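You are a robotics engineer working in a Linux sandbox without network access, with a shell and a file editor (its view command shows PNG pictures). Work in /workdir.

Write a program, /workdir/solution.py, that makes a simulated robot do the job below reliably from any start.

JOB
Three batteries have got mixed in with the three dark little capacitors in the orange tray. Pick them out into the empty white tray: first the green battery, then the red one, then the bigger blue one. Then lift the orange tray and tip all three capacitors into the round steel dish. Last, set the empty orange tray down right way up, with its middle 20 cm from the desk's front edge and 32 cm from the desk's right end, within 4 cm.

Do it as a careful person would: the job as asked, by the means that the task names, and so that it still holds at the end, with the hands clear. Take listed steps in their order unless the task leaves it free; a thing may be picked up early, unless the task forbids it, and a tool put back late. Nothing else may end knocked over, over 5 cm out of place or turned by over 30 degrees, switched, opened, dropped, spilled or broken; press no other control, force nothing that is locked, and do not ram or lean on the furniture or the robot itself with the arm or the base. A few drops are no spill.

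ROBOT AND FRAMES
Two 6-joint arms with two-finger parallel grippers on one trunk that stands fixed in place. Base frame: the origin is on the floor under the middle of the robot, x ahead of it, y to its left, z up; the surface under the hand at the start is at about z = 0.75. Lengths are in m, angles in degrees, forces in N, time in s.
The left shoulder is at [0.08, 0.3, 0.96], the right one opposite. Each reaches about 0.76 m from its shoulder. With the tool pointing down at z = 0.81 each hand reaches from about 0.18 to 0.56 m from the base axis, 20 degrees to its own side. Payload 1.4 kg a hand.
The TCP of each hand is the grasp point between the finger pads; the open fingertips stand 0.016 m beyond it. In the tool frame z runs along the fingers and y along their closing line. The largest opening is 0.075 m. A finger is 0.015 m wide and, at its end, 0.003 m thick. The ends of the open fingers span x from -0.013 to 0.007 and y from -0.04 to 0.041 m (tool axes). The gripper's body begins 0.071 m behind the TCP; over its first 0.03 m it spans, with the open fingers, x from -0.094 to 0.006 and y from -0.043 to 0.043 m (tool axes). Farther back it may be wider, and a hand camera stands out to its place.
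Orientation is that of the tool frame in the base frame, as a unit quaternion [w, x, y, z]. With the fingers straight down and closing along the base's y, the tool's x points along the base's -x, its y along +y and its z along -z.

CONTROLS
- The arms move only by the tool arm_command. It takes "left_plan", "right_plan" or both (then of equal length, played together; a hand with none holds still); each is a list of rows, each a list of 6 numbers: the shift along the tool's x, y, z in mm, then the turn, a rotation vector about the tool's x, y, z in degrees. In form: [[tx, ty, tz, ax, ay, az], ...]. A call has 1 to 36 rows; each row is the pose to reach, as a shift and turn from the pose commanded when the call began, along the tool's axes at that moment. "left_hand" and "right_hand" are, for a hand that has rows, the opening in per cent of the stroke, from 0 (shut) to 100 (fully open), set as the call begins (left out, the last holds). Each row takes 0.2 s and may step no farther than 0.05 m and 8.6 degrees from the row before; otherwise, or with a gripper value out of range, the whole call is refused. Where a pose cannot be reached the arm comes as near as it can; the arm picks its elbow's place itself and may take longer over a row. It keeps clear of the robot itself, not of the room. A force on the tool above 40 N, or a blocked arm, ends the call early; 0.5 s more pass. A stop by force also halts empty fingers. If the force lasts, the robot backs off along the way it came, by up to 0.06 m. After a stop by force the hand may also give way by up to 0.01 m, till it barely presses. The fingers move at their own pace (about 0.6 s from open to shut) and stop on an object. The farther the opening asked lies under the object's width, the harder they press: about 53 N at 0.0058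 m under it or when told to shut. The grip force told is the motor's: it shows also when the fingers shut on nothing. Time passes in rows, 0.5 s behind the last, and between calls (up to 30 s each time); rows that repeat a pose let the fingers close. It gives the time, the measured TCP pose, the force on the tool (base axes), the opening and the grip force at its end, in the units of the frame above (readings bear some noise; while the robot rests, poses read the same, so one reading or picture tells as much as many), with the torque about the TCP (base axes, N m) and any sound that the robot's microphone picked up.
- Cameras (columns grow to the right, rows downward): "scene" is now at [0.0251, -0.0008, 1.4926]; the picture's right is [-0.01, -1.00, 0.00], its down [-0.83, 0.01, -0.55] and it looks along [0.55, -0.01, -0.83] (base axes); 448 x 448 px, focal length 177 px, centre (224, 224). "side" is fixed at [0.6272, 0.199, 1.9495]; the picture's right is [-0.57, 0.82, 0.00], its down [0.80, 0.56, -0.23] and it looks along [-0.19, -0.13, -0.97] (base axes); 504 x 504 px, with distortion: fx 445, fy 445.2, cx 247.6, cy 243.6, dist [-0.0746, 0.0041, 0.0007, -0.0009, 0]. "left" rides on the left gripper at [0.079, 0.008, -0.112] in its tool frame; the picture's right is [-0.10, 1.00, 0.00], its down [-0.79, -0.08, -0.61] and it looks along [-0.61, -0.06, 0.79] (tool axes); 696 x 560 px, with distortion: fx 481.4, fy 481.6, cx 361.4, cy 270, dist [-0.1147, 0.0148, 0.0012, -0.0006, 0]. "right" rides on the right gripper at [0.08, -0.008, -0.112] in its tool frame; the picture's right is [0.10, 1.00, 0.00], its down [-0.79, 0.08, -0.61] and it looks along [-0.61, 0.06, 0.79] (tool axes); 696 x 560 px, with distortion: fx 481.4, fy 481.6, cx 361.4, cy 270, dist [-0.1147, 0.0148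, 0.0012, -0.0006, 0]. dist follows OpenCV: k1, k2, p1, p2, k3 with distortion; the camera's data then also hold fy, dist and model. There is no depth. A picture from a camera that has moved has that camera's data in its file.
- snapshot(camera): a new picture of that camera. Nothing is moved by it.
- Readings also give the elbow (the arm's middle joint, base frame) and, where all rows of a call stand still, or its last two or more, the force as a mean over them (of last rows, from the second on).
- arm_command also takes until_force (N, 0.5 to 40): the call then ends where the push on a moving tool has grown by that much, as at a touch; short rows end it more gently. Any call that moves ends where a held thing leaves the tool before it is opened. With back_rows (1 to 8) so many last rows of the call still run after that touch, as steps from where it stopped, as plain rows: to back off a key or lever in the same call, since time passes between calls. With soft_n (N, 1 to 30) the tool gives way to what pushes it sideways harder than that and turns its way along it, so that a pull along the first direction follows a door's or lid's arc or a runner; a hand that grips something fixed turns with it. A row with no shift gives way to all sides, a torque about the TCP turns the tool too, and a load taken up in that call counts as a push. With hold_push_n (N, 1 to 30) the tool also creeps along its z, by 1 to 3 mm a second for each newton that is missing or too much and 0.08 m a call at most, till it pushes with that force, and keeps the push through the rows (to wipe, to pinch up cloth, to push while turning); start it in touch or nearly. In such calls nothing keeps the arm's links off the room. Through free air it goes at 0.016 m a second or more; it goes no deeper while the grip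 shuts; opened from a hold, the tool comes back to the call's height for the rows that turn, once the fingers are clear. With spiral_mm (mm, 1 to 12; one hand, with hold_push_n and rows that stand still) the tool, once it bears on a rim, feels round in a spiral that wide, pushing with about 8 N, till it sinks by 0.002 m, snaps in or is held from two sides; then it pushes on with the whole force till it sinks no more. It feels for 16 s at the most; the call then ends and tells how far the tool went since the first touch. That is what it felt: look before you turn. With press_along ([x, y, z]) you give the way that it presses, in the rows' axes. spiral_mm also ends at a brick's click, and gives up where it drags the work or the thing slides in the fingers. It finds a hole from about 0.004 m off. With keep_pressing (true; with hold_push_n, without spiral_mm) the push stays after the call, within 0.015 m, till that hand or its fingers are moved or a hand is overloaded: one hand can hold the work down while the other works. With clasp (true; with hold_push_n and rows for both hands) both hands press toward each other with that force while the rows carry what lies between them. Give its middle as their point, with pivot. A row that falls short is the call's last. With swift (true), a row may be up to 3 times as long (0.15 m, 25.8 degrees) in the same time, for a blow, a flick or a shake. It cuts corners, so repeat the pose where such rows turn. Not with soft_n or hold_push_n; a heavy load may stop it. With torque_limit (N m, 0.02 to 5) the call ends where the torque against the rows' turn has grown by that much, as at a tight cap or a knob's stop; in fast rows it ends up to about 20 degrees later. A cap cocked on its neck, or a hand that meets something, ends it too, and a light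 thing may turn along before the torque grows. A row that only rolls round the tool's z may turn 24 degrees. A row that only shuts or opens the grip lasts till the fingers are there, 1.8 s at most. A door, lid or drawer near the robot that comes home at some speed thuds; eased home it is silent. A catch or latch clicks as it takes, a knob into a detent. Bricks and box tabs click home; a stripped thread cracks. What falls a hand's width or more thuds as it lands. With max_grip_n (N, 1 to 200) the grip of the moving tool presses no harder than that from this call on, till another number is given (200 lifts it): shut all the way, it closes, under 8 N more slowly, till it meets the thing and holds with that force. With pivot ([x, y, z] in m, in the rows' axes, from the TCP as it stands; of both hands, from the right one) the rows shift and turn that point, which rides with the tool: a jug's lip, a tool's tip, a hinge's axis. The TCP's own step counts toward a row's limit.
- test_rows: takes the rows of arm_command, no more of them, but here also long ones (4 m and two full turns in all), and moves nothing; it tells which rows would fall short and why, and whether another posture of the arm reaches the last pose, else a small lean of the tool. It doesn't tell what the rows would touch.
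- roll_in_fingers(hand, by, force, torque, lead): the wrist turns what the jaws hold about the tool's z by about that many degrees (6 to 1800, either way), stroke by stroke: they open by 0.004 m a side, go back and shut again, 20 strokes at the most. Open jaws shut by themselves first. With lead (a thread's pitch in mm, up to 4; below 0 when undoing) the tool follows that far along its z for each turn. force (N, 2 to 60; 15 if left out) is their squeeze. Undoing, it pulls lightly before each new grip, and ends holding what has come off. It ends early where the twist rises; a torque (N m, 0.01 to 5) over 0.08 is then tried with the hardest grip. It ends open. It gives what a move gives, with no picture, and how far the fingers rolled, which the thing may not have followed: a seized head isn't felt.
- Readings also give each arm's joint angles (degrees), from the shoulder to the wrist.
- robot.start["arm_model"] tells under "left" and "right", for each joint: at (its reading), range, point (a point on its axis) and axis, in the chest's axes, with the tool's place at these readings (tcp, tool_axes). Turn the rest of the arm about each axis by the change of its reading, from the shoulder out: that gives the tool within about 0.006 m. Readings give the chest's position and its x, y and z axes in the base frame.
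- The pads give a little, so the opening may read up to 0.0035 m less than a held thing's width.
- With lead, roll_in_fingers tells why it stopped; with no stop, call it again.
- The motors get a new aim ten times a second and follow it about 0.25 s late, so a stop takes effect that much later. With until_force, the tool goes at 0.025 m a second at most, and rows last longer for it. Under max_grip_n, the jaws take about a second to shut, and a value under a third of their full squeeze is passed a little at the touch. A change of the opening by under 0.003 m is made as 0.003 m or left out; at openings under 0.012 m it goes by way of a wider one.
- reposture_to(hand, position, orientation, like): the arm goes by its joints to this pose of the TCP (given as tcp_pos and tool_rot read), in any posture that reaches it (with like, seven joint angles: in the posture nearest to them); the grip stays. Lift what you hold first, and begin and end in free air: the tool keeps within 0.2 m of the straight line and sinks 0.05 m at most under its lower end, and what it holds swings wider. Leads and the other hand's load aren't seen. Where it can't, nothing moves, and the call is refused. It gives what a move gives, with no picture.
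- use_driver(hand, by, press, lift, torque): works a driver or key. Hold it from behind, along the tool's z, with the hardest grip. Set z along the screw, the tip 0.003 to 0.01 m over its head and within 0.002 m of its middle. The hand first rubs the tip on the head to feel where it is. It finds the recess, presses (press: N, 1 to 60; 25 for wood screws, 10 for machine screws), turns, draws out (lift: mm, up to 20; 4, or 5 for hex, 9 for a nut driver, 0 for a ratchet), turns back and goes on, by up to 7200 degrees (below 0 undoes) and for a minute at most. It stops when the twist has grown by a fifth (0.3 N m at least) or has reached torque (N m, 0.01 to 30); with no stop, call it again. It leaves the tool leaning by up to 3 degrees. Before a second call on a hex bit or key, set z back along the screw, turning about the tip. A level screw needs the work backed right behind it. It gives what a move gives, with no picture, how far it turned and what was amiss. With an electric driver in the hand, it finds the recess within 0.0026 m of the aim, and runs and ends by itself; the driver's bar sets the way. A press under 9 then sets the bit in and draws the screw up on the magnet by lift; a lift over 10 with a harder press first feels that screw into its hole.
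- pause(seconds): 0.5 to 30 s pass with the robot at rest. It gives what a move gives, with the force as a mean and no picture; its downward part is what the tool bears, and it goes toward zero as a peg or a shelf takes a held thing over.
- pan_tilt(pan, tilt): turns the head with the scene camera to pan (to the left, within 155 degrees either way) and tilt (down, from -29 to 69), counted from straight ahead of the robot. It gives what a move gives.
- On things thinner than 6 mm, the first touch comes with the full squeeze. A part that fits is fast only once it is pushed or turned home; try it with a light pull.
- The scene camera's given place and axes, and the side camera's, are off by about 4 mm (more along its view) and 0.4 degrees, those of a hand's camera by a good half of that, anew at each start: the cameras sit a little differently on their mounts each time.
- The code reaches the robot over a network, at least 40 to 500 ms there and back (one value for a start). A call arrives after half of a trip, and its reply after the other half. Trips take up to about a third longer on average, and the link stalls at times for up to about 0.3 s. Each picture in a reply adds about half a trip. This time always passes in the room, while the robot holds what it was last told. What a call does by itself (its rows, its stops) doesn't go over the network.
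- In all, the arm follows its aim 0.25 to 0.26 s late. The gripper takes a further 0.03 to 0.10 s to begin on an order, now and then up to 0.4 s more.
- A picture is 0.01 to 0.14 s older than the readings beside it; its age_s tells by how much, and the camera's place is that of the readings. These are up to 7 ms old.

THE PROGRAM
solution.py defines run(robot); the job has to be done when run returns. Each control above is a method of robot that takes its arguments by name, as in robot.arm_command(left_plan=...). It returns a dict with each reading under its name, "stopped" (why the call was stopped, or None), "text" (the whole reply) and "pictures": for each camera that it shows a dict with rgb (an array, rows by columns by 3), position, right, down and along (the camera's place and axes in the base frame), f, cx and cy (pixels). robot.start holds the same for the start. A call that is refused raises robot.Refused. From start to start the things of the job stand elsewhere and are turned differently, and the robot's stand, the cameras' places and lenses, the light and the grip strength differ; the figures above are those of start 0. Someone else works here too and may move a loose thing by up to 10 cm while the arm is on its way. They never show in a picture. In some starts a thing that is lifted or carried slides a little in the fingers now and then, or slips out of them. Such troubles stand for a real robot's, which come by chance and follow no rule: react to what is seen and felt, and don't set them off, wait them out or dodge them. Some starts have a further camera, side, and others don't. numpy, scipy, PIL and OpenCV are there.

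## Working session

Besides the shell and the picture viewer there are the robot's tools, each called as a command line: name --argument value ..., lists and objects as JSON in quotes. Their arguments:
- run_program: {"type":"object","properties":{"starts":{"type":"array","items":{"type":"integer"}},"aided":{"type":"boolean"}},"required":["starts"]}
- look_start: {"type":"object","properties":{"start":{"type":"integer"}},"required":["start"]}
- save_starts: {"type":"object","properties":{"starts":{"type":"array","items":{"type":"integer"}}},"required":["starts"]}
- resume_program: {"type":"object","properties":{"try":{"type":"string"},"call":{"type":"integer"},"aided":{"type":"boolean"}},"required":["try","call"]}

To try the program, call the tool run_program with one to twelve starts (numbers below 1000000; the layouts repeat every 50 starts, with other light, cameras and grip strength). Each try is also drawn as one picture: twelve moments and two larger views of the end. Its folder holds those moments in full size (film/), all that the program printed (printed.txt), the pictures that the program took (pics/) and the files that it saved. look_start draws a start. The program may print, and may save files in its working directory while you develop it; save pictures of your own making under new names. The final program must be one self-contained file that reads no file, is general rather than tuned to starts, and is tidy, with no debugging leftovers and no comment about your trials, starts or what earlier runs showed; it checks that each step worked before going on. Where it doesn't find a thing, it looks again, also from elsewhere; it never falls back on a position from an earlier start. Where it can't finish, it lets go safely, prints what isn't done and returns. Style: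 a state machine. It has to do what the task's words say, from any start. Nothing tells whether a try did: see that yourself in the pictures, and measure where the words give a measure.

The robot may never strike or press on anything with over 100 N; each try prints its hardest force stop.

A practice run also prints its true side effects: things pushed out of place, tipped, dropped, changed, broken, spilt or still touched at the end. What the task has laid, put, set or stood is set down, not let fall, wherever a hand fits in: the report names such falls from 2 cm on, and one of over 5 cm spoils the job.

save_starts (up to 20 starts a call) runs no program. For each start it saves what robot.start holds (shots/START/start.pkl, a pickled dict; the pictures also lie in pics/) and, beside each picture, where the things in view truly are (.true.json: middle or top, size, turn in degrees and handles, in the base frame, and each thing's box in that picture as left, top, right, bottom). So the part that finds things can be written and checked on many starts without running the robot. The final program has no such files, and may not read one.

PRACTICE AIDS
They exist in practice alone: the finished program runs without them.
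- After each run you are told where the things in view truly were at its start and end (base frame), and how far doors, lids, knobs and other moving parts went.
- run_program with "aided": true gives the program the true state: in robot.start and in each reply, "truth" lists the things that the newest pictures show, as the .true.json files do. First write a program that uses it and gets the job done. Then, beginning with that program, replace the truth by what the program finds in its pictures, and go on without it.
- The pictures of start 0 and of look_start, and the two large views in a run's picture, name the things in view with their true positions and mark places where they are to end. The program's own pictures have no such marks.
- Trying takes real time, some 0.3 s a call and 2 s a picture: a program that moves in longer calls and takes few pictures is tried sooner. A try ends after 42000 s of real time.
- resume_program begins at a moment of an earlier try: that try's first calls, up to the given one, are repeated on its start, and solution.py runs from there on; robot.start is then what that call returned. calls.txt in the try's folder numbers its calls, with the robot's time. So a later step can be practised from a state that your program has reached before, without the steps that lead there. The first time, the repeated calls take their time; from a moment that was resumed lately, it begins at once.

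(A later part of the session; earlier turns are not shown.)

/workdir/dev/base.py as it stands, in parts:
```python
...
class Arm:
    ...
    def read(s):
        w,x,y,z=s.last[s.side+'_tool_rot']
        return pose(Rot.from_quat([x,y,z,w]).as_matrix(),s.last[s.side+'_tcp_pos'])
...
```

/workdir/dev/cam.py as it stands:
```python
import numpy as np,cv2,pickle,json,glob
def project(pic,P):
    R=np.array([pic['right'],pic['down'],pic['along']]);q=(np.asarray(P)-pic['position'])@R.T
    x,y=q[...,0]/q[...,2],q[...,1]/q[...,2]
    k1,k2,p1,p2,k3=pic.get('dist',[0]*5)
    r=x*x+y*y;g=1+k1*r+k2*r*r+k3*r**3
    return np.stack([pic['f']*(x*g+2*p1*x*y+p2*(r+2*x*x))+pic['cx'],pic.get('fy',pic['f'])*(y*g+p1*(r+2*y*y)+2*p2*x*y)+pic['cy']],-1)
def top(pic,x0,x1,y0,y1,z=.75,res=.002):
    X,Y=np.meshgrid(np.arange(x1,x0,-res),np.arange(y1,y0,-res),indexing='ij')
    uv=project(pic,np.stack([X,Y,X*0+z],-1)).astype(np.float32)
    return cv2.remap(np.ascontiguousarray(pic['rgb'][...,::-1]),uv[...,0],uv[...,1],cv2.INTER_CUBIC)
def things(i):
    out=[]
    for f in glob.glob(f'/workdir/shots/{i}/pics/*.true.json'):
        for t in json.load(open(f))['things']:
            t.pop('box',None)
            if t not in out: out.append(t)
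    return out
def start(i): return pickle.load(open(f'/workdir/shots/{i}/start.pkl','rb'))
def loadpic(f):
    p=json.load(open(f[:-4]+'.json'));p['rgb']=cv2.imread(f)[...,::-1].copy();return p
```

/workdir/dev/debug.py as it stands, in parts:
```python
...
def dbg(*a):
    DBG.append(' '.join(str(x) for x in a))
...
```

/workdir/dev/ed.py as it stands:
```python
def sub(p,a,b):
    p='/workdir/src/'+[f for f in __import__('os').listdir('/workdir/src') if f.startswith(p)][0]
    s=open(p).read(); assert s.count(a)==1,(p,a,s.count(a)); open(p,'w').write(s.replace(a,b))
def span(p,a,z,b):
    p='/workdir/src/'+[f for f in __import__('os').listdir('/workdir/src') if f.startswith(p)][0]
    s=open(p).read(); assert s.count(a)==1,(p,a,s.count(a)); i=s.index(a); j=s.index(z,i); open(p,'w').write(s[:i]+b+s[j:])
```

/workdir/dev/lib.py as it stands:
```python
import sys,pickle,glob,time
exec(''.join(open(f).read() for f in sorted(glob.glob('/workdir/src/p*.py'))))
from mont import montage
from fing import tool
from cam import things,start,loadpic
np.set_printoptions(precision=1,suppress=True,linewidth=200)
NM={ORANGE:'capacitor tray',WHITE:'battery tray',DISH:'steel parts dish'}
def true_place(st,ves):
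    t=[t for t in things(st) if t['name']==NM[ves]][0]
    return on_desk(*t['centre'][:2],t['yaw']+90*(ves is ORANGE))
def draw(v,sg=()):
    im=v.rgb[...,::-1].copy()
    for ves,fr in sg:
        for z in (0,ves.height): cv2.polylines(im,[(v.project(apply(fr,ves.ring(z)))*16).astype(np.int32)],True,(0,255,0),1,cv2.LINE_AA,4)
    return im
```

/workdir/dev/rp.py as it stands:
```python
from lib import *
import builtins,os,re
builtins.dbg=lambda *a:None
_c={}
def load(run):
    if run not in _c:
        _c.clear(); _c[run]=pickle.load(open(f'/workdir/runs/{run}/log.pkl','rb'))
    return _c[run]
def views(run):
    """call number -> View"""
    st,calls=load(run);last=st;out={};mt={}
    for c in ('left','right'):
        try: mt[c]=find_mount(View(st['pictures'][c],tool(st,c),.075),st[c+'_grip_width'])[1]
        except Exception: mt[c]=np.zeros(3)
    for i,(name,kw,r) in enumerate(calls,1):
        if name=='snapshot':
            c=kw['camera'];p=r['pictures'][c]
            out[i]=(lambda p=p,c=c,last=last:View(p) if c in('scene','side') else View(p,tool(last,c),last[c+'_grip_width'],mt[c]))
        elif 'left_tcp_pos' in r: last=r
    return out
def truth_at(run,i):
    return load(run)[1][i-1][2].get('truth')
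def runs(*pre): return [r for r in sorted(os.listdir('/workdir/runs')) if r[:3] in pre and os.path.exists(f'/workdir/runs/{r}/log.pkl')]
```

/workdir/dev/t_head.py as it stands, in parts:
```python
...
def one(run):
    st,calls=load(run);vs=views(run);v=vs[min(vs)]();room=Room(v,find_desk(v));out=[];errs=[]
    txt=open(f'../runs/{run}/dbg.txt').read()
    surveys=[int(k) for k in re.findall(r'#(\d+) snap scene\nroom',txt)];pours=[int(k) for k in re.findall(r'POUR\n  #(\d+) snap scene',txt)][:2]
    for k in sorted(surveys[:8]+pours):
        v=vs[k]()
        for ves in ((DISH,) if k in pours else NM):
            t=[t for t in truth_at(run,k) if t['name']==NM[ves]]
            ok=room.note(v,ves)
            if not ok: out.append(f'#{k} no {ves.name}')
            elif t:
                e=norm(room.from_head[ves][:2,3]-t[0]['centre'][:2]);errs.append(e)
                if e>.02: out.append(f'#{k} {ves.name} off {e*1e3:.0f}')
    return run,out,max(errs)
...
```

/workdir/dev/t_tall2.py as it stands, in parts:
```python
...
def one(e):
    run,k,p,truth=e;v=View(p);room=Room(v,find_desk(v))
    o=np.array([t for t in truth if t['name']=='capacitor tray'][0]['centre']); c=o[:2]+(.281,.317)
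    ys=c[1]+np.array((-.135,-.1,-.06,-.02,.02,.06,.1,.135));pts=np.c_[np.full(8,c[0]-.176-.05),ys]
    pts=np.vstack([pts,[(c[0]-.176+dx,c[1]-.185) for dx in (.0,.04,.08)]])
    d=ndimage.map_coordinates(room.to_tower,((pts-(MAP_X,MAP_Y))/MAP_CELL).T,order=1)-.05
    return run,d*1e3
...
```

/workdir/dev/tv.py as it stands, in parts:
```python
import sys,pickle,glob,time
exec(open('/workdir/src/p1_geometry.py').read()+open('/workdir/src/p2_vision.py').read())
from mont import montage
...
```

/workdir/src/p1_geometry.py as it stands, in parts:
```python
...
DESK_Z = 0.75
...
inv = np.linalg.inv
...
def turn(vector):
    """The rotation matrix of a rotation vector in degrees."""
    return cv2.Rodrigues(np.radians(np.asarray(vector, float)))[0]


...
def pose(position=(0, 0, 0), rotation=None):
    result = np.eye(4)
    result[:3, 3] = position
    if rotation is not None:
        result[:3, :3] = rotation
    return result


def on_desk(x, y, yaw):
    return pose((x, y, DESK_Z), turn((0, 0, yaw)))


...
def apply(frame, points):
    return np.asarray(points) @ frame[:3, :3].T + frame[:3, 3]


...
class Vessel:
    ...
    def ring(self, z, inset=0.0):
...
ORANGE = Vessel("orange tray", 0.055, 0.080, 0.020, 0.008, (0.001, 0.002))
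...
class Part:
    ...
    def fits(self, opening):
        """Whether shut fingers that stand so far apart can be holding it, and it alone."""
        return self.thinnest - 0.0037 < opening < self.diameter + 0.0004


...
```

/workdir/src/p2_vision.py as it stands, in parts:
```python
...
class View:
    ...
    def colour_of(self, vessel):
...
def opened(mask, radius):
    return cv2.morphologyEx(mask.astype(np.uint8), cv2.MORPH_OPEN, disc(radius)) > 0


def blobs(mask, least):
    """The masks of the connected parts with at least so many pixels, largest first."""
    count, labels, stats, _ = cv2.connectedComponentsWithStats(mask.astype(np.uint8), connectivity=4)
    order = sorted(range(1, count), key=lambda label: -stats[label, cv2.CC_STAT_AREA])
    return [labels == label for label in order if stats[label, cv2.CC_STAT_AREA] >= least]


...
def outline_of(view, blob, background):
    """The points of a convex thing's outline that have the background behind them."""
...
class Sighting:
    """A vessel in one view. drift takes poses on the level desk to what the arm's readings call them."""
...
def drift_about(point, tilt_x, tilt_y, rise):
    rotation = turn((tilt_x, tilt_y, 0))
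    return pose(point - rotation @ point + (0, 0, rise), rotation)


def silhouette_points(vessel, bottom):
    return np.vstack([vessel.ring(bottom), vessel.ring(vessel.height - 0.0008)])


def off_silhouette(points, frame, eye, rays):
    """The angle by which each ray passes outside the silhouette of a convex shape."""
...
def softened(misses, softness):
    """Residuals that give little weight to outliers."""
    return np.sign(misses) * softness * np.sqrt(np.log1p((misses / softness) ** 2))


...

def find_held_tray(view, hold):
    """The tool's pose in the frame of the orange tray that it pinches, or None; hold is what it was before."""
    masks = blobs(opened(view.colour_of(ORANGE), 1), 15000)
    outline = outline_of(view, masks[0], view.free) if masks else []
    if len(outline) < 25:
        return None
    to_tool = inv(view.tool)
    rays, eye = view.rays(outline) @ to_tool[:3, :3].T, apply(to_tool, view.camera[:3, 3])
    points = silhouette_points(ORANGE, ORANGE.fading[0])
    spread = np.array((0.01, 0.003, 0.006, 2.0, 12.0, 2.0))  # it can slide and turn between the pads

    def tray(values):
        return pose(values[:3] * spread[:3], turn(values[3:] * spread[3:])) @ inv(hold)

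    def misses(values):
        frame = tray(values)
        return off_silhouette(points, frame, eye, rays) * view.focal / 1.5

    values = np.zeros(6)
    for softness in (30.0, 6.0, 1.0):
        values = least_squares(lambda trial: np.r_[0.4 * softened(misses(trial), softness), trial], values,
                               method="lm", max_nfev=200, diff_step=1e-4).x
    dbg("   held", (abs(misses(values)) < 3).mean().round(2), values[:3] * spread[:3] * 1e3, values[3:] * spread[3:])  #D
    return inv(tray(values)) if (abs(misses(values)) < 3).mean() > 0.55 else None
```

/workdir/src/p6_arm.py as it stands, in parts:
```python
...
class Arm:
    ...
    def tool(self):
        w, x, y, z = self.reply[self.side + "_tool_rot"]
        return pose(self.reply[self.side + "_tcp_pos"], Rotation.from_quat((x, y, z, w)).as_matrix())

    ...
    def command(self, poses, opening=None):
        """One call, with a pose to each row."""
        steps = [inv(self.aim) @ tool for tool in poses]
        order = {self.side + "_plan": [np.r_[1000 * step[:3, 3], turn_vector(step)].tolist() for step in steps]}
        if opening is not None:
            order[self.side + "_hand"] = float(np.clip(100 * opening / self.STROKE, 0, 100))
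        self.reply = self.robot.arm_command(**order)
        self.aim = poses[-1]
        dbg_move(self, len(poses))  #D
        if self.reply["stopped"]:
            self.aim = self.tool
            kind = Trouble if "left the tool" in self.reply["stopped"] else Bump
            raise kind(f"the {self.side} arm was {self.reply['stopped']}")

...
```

View /workdir/runs/022_start13/film.png

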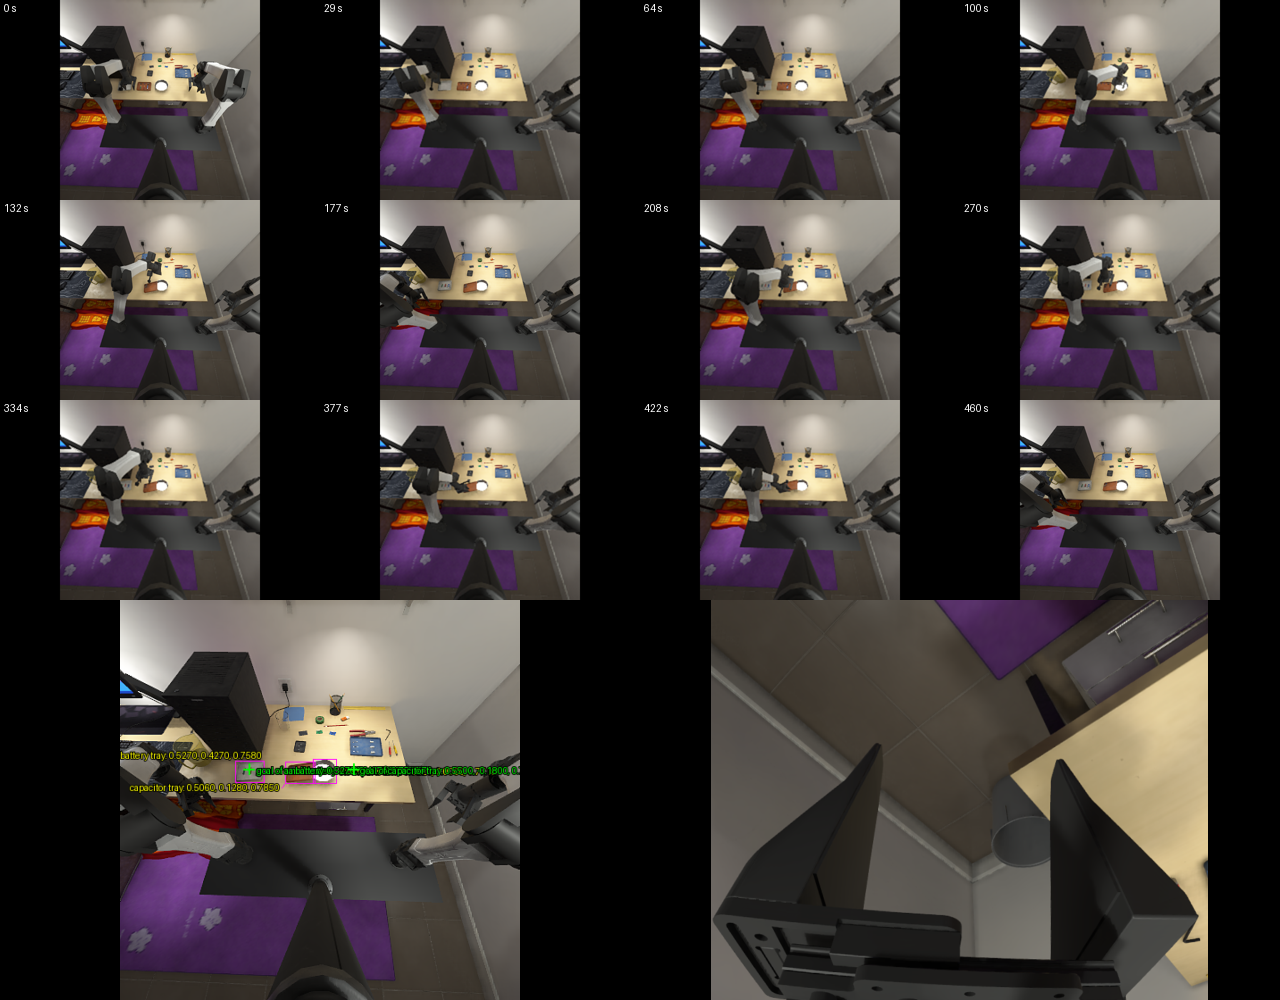

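```bash
cd /workdir; cat > /tmp/a.py <<'E'
from rp import *
np.set_printoptions(precision=0,suppress=True,linewidth=200)
for run in runs(*[f'{i:03d}' for i in range(5,23)]):
    st,calls=load(run)
    txt=open(f'../runs/{run}/dbg.txt').read()
    for i,(n,kw,r) in enumerate(calls,1):
        if r.get('stopped') and 'left the tool' in r['stopped']:
            pre=txt[:txt.find(f'#{i} ')]
            state=re.findall(r'\n([A-Z][A-Z ]+[a-z ]*)\n',pre)[-1]
            out=None
            for j in range(i,min(i+8,len(calls))):
                t=[x for x in calls[j][2].get('truth') or [] if x['name']=='capacitor tray']
                if t: out=(np.array(t[0]['centre'])*1e3,t[0]['yaw'],t[0]['tilt'])
            print(run,'FAULT' in txt,i,state,r['stopped'][:32],out)
E
dev/py /tmp/a.py; grep -n -v "^  #" runs/016_start36/dbg.txt | sed -n '45,85p' | cut -c1-170
```

```text
117:   sight white tray [508.1 327. ] yaw 49.7 s1.00 d3.0 e[ 0.3 -0.6 -0.4] TRUE [507. 327. 758.] 50.0 0
118:   parts g[501.8 358.8]-1 r[503.4 332.8]0 b[519.6 300.7]-2 TRUE [498. 359. 759.]0 [500. 332. 759.]0 [510. 300. 761.]0
119:TAKE TRAY
120:   grip left 0.8 (array([-53.5,  19.3,  22.9]), array([-0. , -5. , -8.7]))
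123:   sight steel dish [ 442.8 -155.8] yaw 40.6 s0.98 d0.7 e[-1.1 -0.5  0.6] TRUE [ 442. -150.  771.] -15.0 0
126:   sight orange tray [524.3  97.7] yaw -0.9 s0.99 d1.3 e[-0.8  0.5  1.2] TRUE [520. 100. 760.] -90.0 0
127:   grip left 0.8 (array([-53.5,  19.3,  22.9]), array([-0. , -5. , -8.7]))
130:   sight orange tray [519.2  97.3] yaw -0.2 s1.00 d1.2 e[0.  0.2 0.8] TRUE [520. 100. 760.] -90.0 0
133:   miss [ 0.6 -0.4 -1.6]
141:   held 0.99 [1.1 0.6 1.9] [-0.   0.2 -0. ]
142:POUR
144:   pour 0.8 7
148:   dish wood 0.441
151:POUR
153:   pour 0.8 7
157:   dish wood 0.445
160:POUR
162:   pour 0.8 7
166:   dish wood 0.445
169:POUR
171:   pour 0.8 7
175:   dish wood 0.451
178:POUR
180:   pour 0.8 7
184:   dish wood 0.449
187:POUR
189:   pour 0.8 7
193:   dish wood 0.441
196:POUR
198:   pour 0.8 7
202:   dish wood 0.445
205:POUR
207:   pour 0.8 7
211:   dish wood 0.441
214:POUR
216:   pour 0.8 7
220:   dish wood 0.426
223:POUR
225:   pour 0.8 7
229:   dish wood 0.422
232:POURTraceback (most recent call last):
  File "/tmp/a.py", line 4, in <module>
    st,calls=load(run)
    ^^^^^^^^
ValueError: too many values to unpack (expected 2)
```

```bash
cd /workdir; sed -i 's/    st,calls=load(run)/    L=load(run)\n    if len(L)!=2: continue\n    st,calls=L/' /tmp/a.py; dev/py /tmp/a.py; grep -n -A28 "TROUBLE" runs/021_start68/dbg.txt | cut -c1-170 | head -50
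```

```text
012_start14 False 84 TAKE TRAY stopped in row 5 (left hand): th (array([507., 150., 760.]), -90.0, 0)
012_start17 False 83 TAKE TRAY stopped in row 5 (left hand): th (array([457., 147., 760.]), -90.0, 0)
016_start35 False 89 POUR stopped in row 9 (left hand): th (array([542.,  96., 760.]), -97.0, 0)
016_start36 False 230 POUR stopped in row 15 (left hand): t (array([ 566., -205.,  785.]), 178.0, 18)
016_start42 False 62 PICK blue battery stopped in row 4 (left hand): th (array([518., 101., 760.]), -90.0, 0)
016_start42 False 115 TAKE TRAY stopped in row 5 (left hand): th (array([501., 100., 760.]), -90.0, 0)
021_start68 False 119 SET DOWN stopped in row 5 (right hand): t (array([499., 123., 760.]), -84.0, 0)
201:TROUBLE Trouble('the right arm was stopped in row 5 (right hand): the held thing left the tool; the commanded pose is now the measured one') 
202-RECOVER
203-  #120 r n4 t206.2 aim[479.4  35.5 860.5] lag[-0.2  0.3  0.1] [0.1 0.  0.1] w12.1 F[-0.9 -1.5 -1.4] m34 
204-  #121 r n5 t208.0 aim[479.4  35.5 910.5] lag[-0.7 -0.9 -9.2] [-0.7  0.8  0. ] w12.1 F[-0.4  1.  -1.5] m25 
205-SURVEY
206-  #122 r n16 t212.2 aim[ 220. -460.  940.] lag[ 0.5 -1.2 -3.3] [-0.  -0.1  0.2] w12.1 F[-1.8  2.7 -2. ] m22 
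207-  #123 snap scene
208-room [ 612.4 -238.4] [array([552.2, 401.4]), array([564.2, -16.4]), array([507.4, 119.7])] specks []
209-TAKE TRAY
210-   grip right 0.85 (array([-33.5, -78.5,  20.5]), array([ 5.7,  0. , -8.2]))
211-  #124 r n21 t218.0 aim[426.9  87.8 850. ] lag[-0.1 -0.7  5.2] [ 0.8  0.1 -0.2] w75.0 F[0.1 0.9 1.1] m41 
212-  #125 snap right
213-   sight orange tray [502.9 123.7] yaw 6.1 s0.99 d1.1 e[-0.2  1.4 -0.4] TRUE [499. 123. 760.] -84.0 0
214-   grip right 1.0 (array([-31. , -78.5,  21.1]), array([ 3.4,  0. , -9.4]))
215-  #126 r n4 t220.2 aim[480.5  42.4 805.7] lag[0.9 0.3 5.6] [ 0.3 -0.8  0.2] w26.4 F[-8.8 -6.4 -0.7] m18 
216-  #127 snap right
217-   sight orange tray [503.3 122.4] yaw 6.0 s1.00 d0.9 e[-0.   1.5 -1.2] TRUE [499. 123. 760.] -84.0 0
218-  #128 r n4 t222.3 aim[479.6  41.1 784.9] lag[ 1.5  3.  10. ] [ 0.4 -1.   0.4] w26.4 F[-1.6 -0.2  1.9] m17 
219-  #129 r n6 t224.3 aim[478.   38.  755.9] lag[ 1.6  4.5 15.3] [ 0.9 -0.9  0.2] w26.0 F[-4.  -2.   3.8] m19 
220-   miss [0.  1.4 1.3]
221-  #130 r n2 t225.4 aim[478.   38.  773.2] lag[-2.7  1.4 -0.5] [0.1 0.2 0.3] w26.4 F[-4.6 -4.2 -0.1] m17 
222-  #131 r n2 t226.6 aim[478.   38.  775.2] lag[-1.3  2.3  1.2] [ 0.2 -0.1  0.2] w26.4 F[-4.5 -3.7 -0.5] m17 
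223-  #132 r n4 t228.3 aim[478.   38.  775.2] lag[-1.   2.   1.2] [ 0.2 -0.1  0.5] w2.2 F[-1.3 -1.  -0.6] m17 
224-  #133 r n5 t230.1 aim[478.   38.  825.2] lag[ -5.6  -1.1 -13.3] [-0.5  1.6  0.7] w2.2 F[ 2.8  2.5 -1.7] m10 
225-  #134 snap right
226-   held 1.0 [0.8 0.6 2.1] [ 0.7 -0.   0.4]
227-SET DOWN
228-   spot True [ 612.4 -238.4] 0
229-  #135 r n23 t236.2 aim[ 581.8 -317.6  807.1] lag[-0.7  0.1  1.7] [-0.4  0.3 -0.2] w2.2 F[3.2 0.  0.4] m34 
```

```bash
cd /workdir; cp -r src src_v2; cat dev/lib.py | head -30; cat > /tmp/e.py <<'E'
from ed import *
s=open('/workdir/src/p2_vision.py').read()
i=s.index('def find_held_tray')
s=s[:i]+'''def fit_loose_tray(view, guess, axes, spread):
    """The orange tray's pose, about spread off a guess in some axes, and the share of its outline that fits."""
    masks = blobs(opened(view.colour_of(ORANGE), 1), 10000)
    outline = outline_of(view, masks[0], view.free) if masks else []
    if len(outline) < 25:
        return guess, 0.0
    rays, points = view.rays(outline), silhouette_points(ORANGE, ORANGE.fading[0])

    def tray(values):
        return axes @ pose(values[:3] * spread[:3], turn(values[3:] * spread[3:])) @ inv(axes) @ guess

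    def misses(values):
        return off_silhouette(points, tray(values), view.camera[:3, 3], rays) * view.focal / 1.5

    values = np.zeros(6)
    for softness in (30.0, 6.0, 1.0):
        values = least_squares(lambda trial: np.r_[0.4 * softened(misses(trial), softness), trial], values,
                               method="lm", max_nfev=200, diff_step=1e-4).x
    dbg("   held", (abs(misses(values)) < 3).mean().round(2), values[:3] * spread[:3] * 1e3, values[3:] * spread[3:])  #D
    return tray(values), (abs(misses(values)) < 3).mean()


def find_held_tray(view, hold):
    """The tool's pose in the frame of the orange tray that it pinches, or None; hold is what it was before."""
    between_pads = (0.01, 0.003, 0.006, 2.0, 12.0, 2.0)
    tray, share = fit_loose_tray(view, view.tool @ inv(hold), view.tool, between_pads)
    return inv(tray) @ view.tool if share > 0.55 else None


def is_level(frame):
    return frame[2, 2] > np.cos(np.radians(8)) and frame[2, 3] < DESK_Z + 0.015


def find_leaning_tray(view, last, errors):
    """A sighting of the orange tray if it rests on something, as it may after a fall; else None."""
    drift = drift_about(view.tool[:3, 3], *errors)
    guesses = [drift @ last @ pose(rotation=turn((x, y, 0))) for x, y in ((0, 0), (15, 0), (-15, 0), (0, 15), (0, -15))]
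    tray, share = max((fit_loose_tray(view, guess, guess, (0.03, 0.03, 0.02, 15, 15, 15)) for guess in guesses),
                      key=lambda fit: round(fit[1], 1))
    frame = inv(drift) @ tray
    return Sighting(frame, drift, errors, share, 0.0) if share > 0.8 and not is_level(frame) else None
'''
open('/workdir/src/p2_vision.py','w').write(s)
E
dev/py /tmp/e.py; cat > dev/t_lean.py <<'E'
from rp import *
import lib,time
np.set_printoptions(precision=0,suppress=True,linewidth=200)
for run in sys.argv[1:]:
    st,calls=load(run); V=views(run)
    for i in V:
        n,kw,r=calls[i-1]
        t=[x for x in r.get('truth') or [] if x['name']=='capacitor tray']
        if kw['camera']=='scene' or not t or t[0]['tilt']<8: continue
        v=V[i](); t=t[0]
        last=on_desk(t['centre'][0]+.012,t['centre'][1]-.008,t['yaw']+90+5)
        t0=time.time(); s=find_leaning_tray(v,last,np.zeros(3))
        print(run,i,s and (apply(s.level,(0,0,.01))*1e3,s.level[:3,2]*100,round(np.degrees(np.arccos(s.level[2,2]))),round(s.score,2)),'true',np.array(t['centre'])*1e3,t['tilt'],round(time.time()-t0,1))
E
dev/py t_lean.py 022_start13 016_start36
```

```text
import sys,pickle,glob,time
exec(''.join(open(f).read() for f in sorted(glob.glob('/workdir/src/p*.py'))))
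from mont import montage
from fing import tool
from cam import things,start,loadpic
np.set_printoptions(precision=1,suppress=True,linewidth=200)
NM={ORANGE:'capacitor tray',WHITE:'battery tray',DISH:'steel parts dish'}
def true_place(st,ves):
    t=[t for t in things(st) if t['name']==NM[ves]][0]
    return on_desk(*t['centre'][:2],t['yaw']+90*(ves is ORANGE))
def draw(v,sg=()):
    im=v.rgb[...,::-1].copy()
    for ves,fr in sg:
        for z in (0,ves.height): cv2.polylines(im,[(v.project(apply(fr,ves.ring(z)))*16).astype(np.int32)],True,(0,255,0),1,cv2.LINE_AA,4)
    return im
022_start13 100 (array([513., 126., 721.]), array([-39., -23.,  89.]), 27, np.float64(0.96)) true [493. 125. 785.] 19 0.4
022_start13 109 (array([499., 121., 795.]), array([-6., 34., 94.]), 20, np.float64(1.0)) true [493. 125. 785.] 19 0.1
022_start13 111 (array([507., 106., 770.]), array([-12.,  41.,  91.]), 25, np.float64(1.0)) true [493. 125. 785.] 19 0.2
022_start13 115 (array([504., 109., 772.]), array([-11.,  40.,  91.]), 24, np.float64(1.0)) true [493. 125. 785.] 19 0.2
022_start13 117 (array([497., 114., 793.]), array([-3., 38., 93.]), 22, np.float64(1.0)) true [493. 125. 785.] 19 0.1
022_start13 119 (array([498., 108., 794.]), array([-2., 38., 93.]), 22, np.float64(1.0)) true [493. 125. 785.] 19 0.1
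022_start13 121 (array([497., 114., 792.]), array([-3., 38., 93.]), 22, np.float64(1.0)) true [493. 125. 785.] 19 0.1
022_start13 123 (array([498., 112., 790.]), array([-2., 38., 93.]), 22, np.float64(0.99)) true [493. 125. 785.] 19 0.2
022_start13 129 (array([505., 109., 772.]), array([-11.,  40.,  91.]), 24, np.float64(1.0)) true [493. 125. 785.] 19 0.2
022_start13 131 (array([497., 114., 793.]), array([-3., 38., 93.]), 22, np.float64(1.0)) true [493. 125. 785.] 19 0.1
022_start13 133 (array([498., 109., 794.]), array([-2., 38., 93.]), 22, np.float64(1.0)) true [493. 125. 785.] 19 0.1
022_start13 135 (array([497., 114., 792.]), array([-3., 38., 93.]), 22, np.float64(1.0)) true [493. 125. 785.] 19 0.1
022_start13 137 (array([498., 112., 790.]), array([-2., 38., 92.]), 22, np.float64(1.0)) true [493. 125. 785.] 19 0.2
022_start13 143 (array([504., 109., 773.]), array([-10.,  39.,  91.]), 24, np.float64(1.0)) true [493. 125. 785.] 19 0.2
022_start13 145 (array([497., 114., 793.]), array([-3., 38., 93.]), 22, np.float64(1.0)) true [493. 125. 785.] 19 0.1
022_start13 147 (array([498., 108., 793.]), array([-2., 38., 92.]), 22, np.float64(1.0)) true [493. 125. 785.] 19 0.1
022_start13 149 (array([497., 115., 792.]), array([-3., 38., 93.]), 22, np.float64(1.0)) true [493. 125. 785.] 19 0.1
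022_start13 151 (array([499., 112., 789.]), array([-2., 38., 93.]), 22, np.float64(0.99)) true [493. 125. 785.] 19 0.2
022_start13 157 (array([504., 109., 774.]), array([-10.,  40.,  91.]), 24, np.float64(1.0)) true [493. 125. 785.] 19 0.3
022_start13 159 (array([497., 114., 793.]), array([-3., 38., 93.]), 22, np.float64(1.0)) true [493. 125. 785.] 19 0.2
022_start13 161 (array([498., 109., 794.]), array([-2., 38., 93.]), 22, np.float64(1.0)) true [493. 125. 785.] 19 0.1
022_start13 163 (array([497., 114., 792.]), array([-3., 38., 93.]), 22, np.float64(1.0)) true [493. 125. 785.] 19 0.1
022_start13 165 (array([498., 112., 789.]), array([-2., 38., 93.]), 22, np.float64(1.0)) true [493. 125. 785.] 19 0.2
022_start13 171 (array([503., 109., 774.]), array([-10.,  39.,  91.]), 24, np.float64(1.0)) true [493. 125. 785.] 19 0.2
022_start13 173 (array([497., 114., 793.]), array([-3., 38., 93.]), 22, np.float64(1.0)) true [493. 125. 785.] 19 0.1
022_start13 175 (array([498., 109., 794.]), array([-2., 38., 92.]), 22, np.float64(1.0)) true [493. 125. 785.] 19 0.1
022_start13 177 (array([497., 114., 792.]), array([-3., 38., 93.]), 22, np.float64(1.0)) true [493. 125. 785.] 19 0.1
022_start13 179 (array([499., 112., 789.]), array([-2., 38., 93.]), 22, np.float64(0.99)) true [493. 125. 785.] 19 0.2
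022_start13 185 (array([503., 109., 774.]), array([-9., 39., 91.]), 24, np.float64(1.0)) true [493. 125. 785.] 19 0.2
022_start13 187 (array([497., 115., 793.]), array([-3., 38., 93.]), 22, np.float64(1.0)) true [493. 125. 785.] 19 0.1
022_start13 189 (array([498., 109., 794.]), array([-2., 38., 93.]), 22, np.float64(1.0)) true [493. 125. 785.] 19 0.1
022_start13 191 (array([497., 114., 792.]), array([-3., 38., 93.]), 22, np.float64(1.0)) true [493. 125. 785.] 19 0.1
022_start13 193 (array([498., 112., 790.]), array([-2., 38., 92.]), 22, np.float64(1.0)) true [493. 125. 785.] 19 0.2
022_start13 199 (array([504., 109., 772.]), array([-11.,  40.,  91.]), 24, np.float64(1.0)) true [493. 125. 785.] 19 0.2
022_start13 201 (array([497., 114., 793.]), array([-3., 38., 93.]), 22, np.float64(1.0)) true [493. 125. 785.] 19 0.1
022_start13 203 (array([498., 108., 794.]), array([-2., 38., 93.]), 22, np.float64(1.0)) true [493. 125. 785.] 19 0.1
022_start13 205 (array([497., 114., 792.]), array([-3., 38., 93.]), 22, np.float64(1.0)) true [493. 125. 785.] 19 0.1
022_start13 207 (array([498., 112., 789.]), array([-2., 38., 93.]), 22, np.float64(0.98)) true [493. 125. 785.] 19 0.2
022_start13 213 (array([503., 109., 773.]), array([-10.,  40.,  91.]), 24, np.float64(1.0)) true [493. 125. 785.] 19 0.2
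022_start13 215 (array([497., 114., 792.]), array([-3., 38., 93.]), 22, np.float64(1.0)) true [493. 125. 785.] 19 0.1
022_start13 217 (array([498., 108., 794.]), array([-2., 38., 92.]), 22, np.float64(1.0)) true [493. 125. 785.] 19 0.1
022_start13 219 (array([497., 114., 792.]), array([-3., 38., 93.]), 22, np.float64(1.0)) true [493. 125. 785.] 19 0.1
022_start13 221 (array([499., 112., 789.]), array([-2., 38., 92.]), 22, np.float64(1.0)) true [493. 125. 785.] 19 0.1
022_start13 227 (array([502., 109., 775.]), array([-9., 39., 91.]), 24, np.float64(0.99)) true [493. 125. 785.] 19 0.2
022_start13 229 (array([497., 114., 792.]), array([-3., 38., 93.]), 22, np.float64(1.0)) true [493. 125. 785.] 19 0.1
022_start13 231 (array([498., 109., 794.]), array([-2., 38., 93.]), 22, np.float64(1.0)) true [493. 125. 785.] 19 0.1
022_start13 233 (array([497., 114., 792.]), array([-3., 38., 93.]), 22, np.float64(1.0)) true [493. 125. 785.] 19 0.1
022_start13 235 (array([499., 112., 789.]), array([-2., 38., 93.]), 22, np.float64(0.99)) true [493. 125. 785.] 19 0.2
022_start13 241 (array([502., 109., 775.]), array([-9., 39., 91.]), 24, np.float64(1.0)) true [493. 125. 785.] 19 0.2
022_start13 243 (array([497., 114., 793.]), array([-3., 38., 93.]), 22, np.float64(1.0)) true [493. 125. 785.] 19 0.1
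022_start13 245 (array([498., 109., 794.]), array([-2., 38., 92.]), 22, np.float64(1.0)) true [493. 125. 785.] 19 0.1
022_start13 247 (array([497., 114., 792.]), array([-3., 38., 93.]), 22, np.float64(1.0)) true [493. 125. 785.] 19 0.1
022_start13 249 (array([499., 112., 790.]), array([-2., 38., 93.]), 22, np.float64(1.0)) true [493. 125. 785.] 19 0.2
022_start13 251 (array([493., 122., 796.]), array([-6., 37., 93.]), 22, np.float64(1.0)) true [493. 125. 785.] 19 0.1
022_start13 253 (array([497., 113., 789.]), array([-3., 37., 93.]), 22, np.float64(1.0)) true [493. 125. 785.] 19 0.1
022_start13 255 (array([493., 123., 795.]), array([-6., 37., 93.]), 22, np.float64(1.0)) true [493. 125. 785.] 19 0.1
022_start13 264 (array([508., 108., 778.]), array([-5., 40., 91.]), 24, np.float64(1.0)) true [502. 123. 786.] 19 0.1
022_start13 266 (array([505., 113., 793.]), array([-3., 39., 92.]), 23, np.float64(1.0)) true [502. 123. 786.] 19 0.1
022_start13 268 (array([505., 107., 794.]), array([-2., 38., 92.]), 23, np.float64(1.0)) true [502. 123. 786.] 19 0.1
022_start13 270 (array([505., 113., 793.]), array([-3., 38., 92.]), 23, np.float64(1.0)) true [502. 123. 786.] 19 0.1
022_start13 272 (array([506., 110., 790.]), array([-1., 39., 92.]), 23, np.float64(1.0)) true [502. 123. 786.] 19 0.1
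022_start13 274 (array([501., 122., 796.]), array([-6., 37., 93.]), 22, np.float64(1.0)) true [502. 123. 786.] 19 0.1
022_start13 283 (array([516., 108., 780.]), array([-6., 40., 92.]), 24, np.float64(0.95)) true [511. 124. 785.] 19 0.2
022_start13 285 (array([515., 114., 792.]), array([-4., 39., 92.]), 23, np.float64(1.0)) true [511. 124. 785.] 19 0.1
022_start13 287 (array([515., 107., 794.]), array([-3., 38., 92.]), 23, np.float64(1.0)) true [511. 124. 785.] 19 0.1
022_start13 289 (array([514., 113., 792.]), array([-4., 38., 92.]), 23, np.float64(1.0)) true [511. 124. 785.] 19 0.1
022_start13 291 (array([515., 111., 790.]), array([-3., 38., 92.]), 23, np.float64(1.0)) true [511. 124. 785.] 19 0.1
022_start13 293 (array([511., 124., 791.]), array([-7., 37., 93.]), 22, np.float64(1.0)) true [511. 124. 785.] 19 0.1
016_start36 236 None true [ 566. -205.  785.] 18 0.0
016_start36 238 (array([ 566., -208.,  777.]), array([37., -1., 93.]), 21, np.float64(1.0)) true [ 566. -205.  785.] 18 0.2
016_start36 240 (array([ 557., -209.,  780.]), array([37.,  0., 93.]), 22, np.float64(0.95)) true [ 566. -205.  785.] 18 0.3
016_start36 242 (array([ 565., -204.,  775.]), array([36., -1., 93.]), 21, np.float64(0.99)) true [ 566. -205.  785.] 18 0.1
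016_start36 256 None true [ 566. -205.  785.] 18 0.0
016_start36 258 (array([ 566., -208.,  778.]), array([37., -1., 93.]), 21, np.float64(0.99)) true [ 566. -205.  785.] 18 0.3
016_start36 260 (array([ 563., -205.,  776.]), array([37., -1., 93.]), 21, np.float64(1.0)) true [ 566. -205.  785.] 18 0.1
016_start36 262 (array([ 565., -205.,  775.]), array([36., -0., 93.]), 21, np.float64(1.0)) true [ 566. -205.  785.] 18 0.1
016_start36 264 (array([ 572., -205.,  782.]), array([ 26., -13.,  96.]), 17, np.float64(0.96)) true [ 570. -206.  785.] 15 0.2
016_start36 276 None true [ 562. -205.  785.] 19 0.0
016_start36 278 (array([ 562., -208.,  778.]), array([37., -1., 93.]), 22, np.float64(1.0)) true [ 562. -205.  785.] 19 0.3
016_start36 280 (array([ 562., -207.,  776.]), array([37., -1., 93.]), 22, np.float64(0.95)) true [ 562. -205.  785.] 19 0.2
016_start36 286 None true [ 562. -205.  785.] 19 0.0
016_start36 288 (array([ 562., -208.,  778.]), array([37., -1., 93.]), 22, np.float64(1.0)) true [ 562. -205.  785.] 19 0.3
016_start36 290 (array([ 563., -206.,  776.]), array([37., -1., 93.]), 22, np.float64(0.94)) true [ 562. -205.  785.] 19 0.3
016_start36 292 (array([ 561., -206.,  779.]), array([37., -1., 93.]), 22, np.float64(0.99)) true [ 562. -205.  785.] 19 0.2
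016_start36 298 None true [ 562. -205.  785.] 19 0.0
016_start36 300 (array([ 561., -208.,  781.]), array([38., -2., 93.]), 22, np.float64(1.0)) true [ 562. -205.  785.] 19 0.2
016_start36 302 (array([ 562., -206.,  777.]), array([37., -0., 93.]), 22, np.float64(0.97)) true [ 562. -205.  785.] 19 0.4
016_start36 304 (array([ 562., -206.,  777.]), array([37., -1., 93.]), 22, np.float64(1.0)) true [ 562. -205.  785.] 19 0.2
016_start36 306 (array([ 559., -206.,  775.]), array([37., -0., 93.]), 22, np.float64(1.0)) true [ 562. -205.  785.] 19 0.1
016_start36 312 None true [ 562. -205.  785.] 19 0.0
016_start36 314 (array([ 562., -208.,  778.]), array([37., -1., 93.]), 22, np.float64(1.0)) true [ 562. -205.  785.] 19 0.3
016_start36 316 (array([ 562., -207.,  776.]), array([37., -1., 93.]), 22, np.float64(0.97)) true [ 562. -205.  785.] 19 0.3
016_start36 318 (array([ 562., -205.,  777.]), array([37., -1., 93.]), 22, np.float64(1.0)) true [ 562. -205.  785.] 19 0.2
016_start36 320 (array([ 559., -206.,  775.]), array([37., -1., 93.]), 22, np.float64(1.0)) true [ 562. -205.  785.] 19 0.1
016_start36 326 None true [ 562. -205.  785.] 19 0.0
016_start36 328 (array([ 562., -208.,  778.]), array([37., -1., 93.]), 22, np.float64(1.0)) true [ 562. -205.  785.] 19 0.2
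016_start36 330 (array([ 563., -206.,  776.]), array([37., -1., 93.]), 22, np.float64(0.96)) true [ 562. -205.  785.] 19 0.4
016_start36 332 (array([ 561., -204.,  776.]), array([37., -1., 93.]), 22, np.float64(1.0)) true [ 562. -205.  785.] 19 0.1
016_start36 338 None true [ 562. -205.  785.] 19 0.0
016_start36 340 (array([ 562., -208.,  778.]), array([37., -1., 93.]), 22, np.float64(1.0)) true [ 562. -205.  785.] 19 0.3
016_start36 342 (array([ 559., -207.,  778.]), array([37., -1., 93.]), 22, np.float64(0.96)) true [ 562. -205.  785.] 19 0.3
016_start36 344 (array([ 561., -204.,  776.]), array([37., -1., 93.]), 22, np.float64(1.0)) true [ 562. -205.  785.] 19 0.1
016_start36 350 None true [ 562. -205.  785.] 19 0.0
016_start36 352 (array([ 562., -208.,  778.]), array([37., -1., 93.]), 22, np.float64(0.99)) true [ 562. -205.  785.] 19 0.2
016_start36 354 (array([ 559., -205.,  776.]), array([37., -1., 93.]), 22, np.float64(1.0)) true [ 562. -205.  785.] 19 0.2
016_start36 356 (array([ 561., -205.,  776.]), array([37., -1., 93.]), 22, np.float64(1.0)) true [ 562. -205.  785.] 19 0.1
016_start36 358 (array([ 566., -205.,  782.]), array([ 27., -13.,  95.]), 18, np.float64(1.0)) true [ 563. -205.  785.] 16 0.1
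016_start36 372 None true [ 560. -204.  786.] 19 0.0
016_start36 374 (array([ 558., -206.,  779.]), array([38., -2., 92.]), 22, np.float64(0.99)) true [ 560. -204.  786.] 19 0.2
016_start36 376 (array([ 560., -205.,  776.]), array([38., -1., 93.]), 22, np.float64(0.97)) true [ 560. -204.  786.] 19 0.3
016_start36 378 (array([ 559., -205.,  776.]), array([38., -1., 93.]), 22, np.float64(0.96)) true [ 560. -204.  786.] 19 0.1
016_start36 392 None true [ 560. -204.  786.] 19 0.0
016_start36 394 (array([ 558., -207.,  782.]), array([38., -2., 93.]), 22, np.float64(1.0)) true [ 560. -204.  786.] 19 0.1
016_start36 396 (array([ 557., -205.,  777.]), array([38., -1., 93.]), 22, np.float64(1.0)) true [ 560. -204.  786.] 19 0.1
016_start36 398 (array([ 577., -213.,  791.]), array([  3., -54.,  84.]), 33, np.float64(1.0)) true [ 577. -215.  795.] 33 0.2
016_start36 400 (array([ 588., -222.,  770.]), array([31., -1., 95.]), 18, np.float64(1.0)) true [ 588. -222.  781.] 15 0.1
016_start36 402 (array([ 585., -222.,  768.]), array([31., -1., 95.]), 18, np.float64(1.0)) true [ 588. -222.  781.] 15 0.1
016_start36 404 (array([ 588., -225.,  770.]), array([31., -1., 95.]), 18, np.float64(0.98)) true [ 588. -222.  781.] 15 0.2
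016_start36 406 (array([ 586., -224.,  771.]), array([32., -2., 95.]), 19, np.float64(1.0)) true [ 588. -222.  781.] 15 0.1
```

```bash
cd /workdir; cat > /tmp/e.py <<'E'
from ed import *
s=open('/workdir/src/p2_vision.py').read()
i=s.index('def is_level')
s=s[:i]+'''def is_level(frame):
    return frame[2, 2] > np.cos(np.radians(8)) and frame[2, 3] < DESK_Z + 0.015


def find_leaning_tray(view, last, errors):
    """A sighting of the orange tray if it rests on something, as it may after a fall; else None."""
    drift = drift_about(view.tool[:3, 3], *errors)
    for tilt in ((0, 0, 0), (15, 0, 0), (-15, 0, 0), (0, 15, 0), (0, -15, 0)):
        guess = drift @ last @ pose(rotation=turn(tilt))
        tray, share = fit_loose_tray(view, guess, guess, (0.03, 0.03, 0.02, 15, 15, 15))
        frame = inv(drift) @ tray
        if share > 0.9 and apply(frame, ORANGE.ring(0))[:, 2].min() > DESK_Z - 0.02:
            return None if is_level(frame) else Sighting(frame, drift, errors, share, 0.0)
    return None
'''
open('/workdir/src/p2_vision.py','w').write(s)
E
dev/py /tmp/e.py; cat > dev/t_lean2.py <<'E'
from rp import *
np.set_printoptions(precision=0,suppress=True,linewidth=200)
tot=0;bad=0;T=[]
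for run in runs(*sys.argv[1:]):
    st,calls=load(run); V=views(run); txt=open(f'../runs/{run}/dbg.txt').read()
    for m in re.finditer(r'#(\d+) snap (?:left|right)\n   sight orange tray \[ *(\S+) +(\S+?) *\] yaw (\S+) s(\S+) d(\S+) e\[ *(\S+) +(\S+) +(\S+?) *\]',txt):
        i=int(m.group(1)); x,y,yaw,sc,d,*e=map(float,m.groups()[1:])
        t=[x for x in calls[i-1][2].get('truth') or [] if x['name']=='capacitor tray']
        if not t or t[0]['tilt']>3: continue
        v=V[i](); tot+=1
        s=find_leaning_tray(v,on_desk(x/1e3+.008,y/1e3-.005,yaw+3),np.zeros(3))
        if s: bad+=1; print(run,i,apply(s.level,(0,0,.01))*1e3,round(np.degrees(np.arccos(s.level[2,2]))),round(s.score,2),'level fit',sc,d,e)
print(tot,bad)
E
dev/py t_lean2.py 020 021 | tail -25
```

```text
289 0
```

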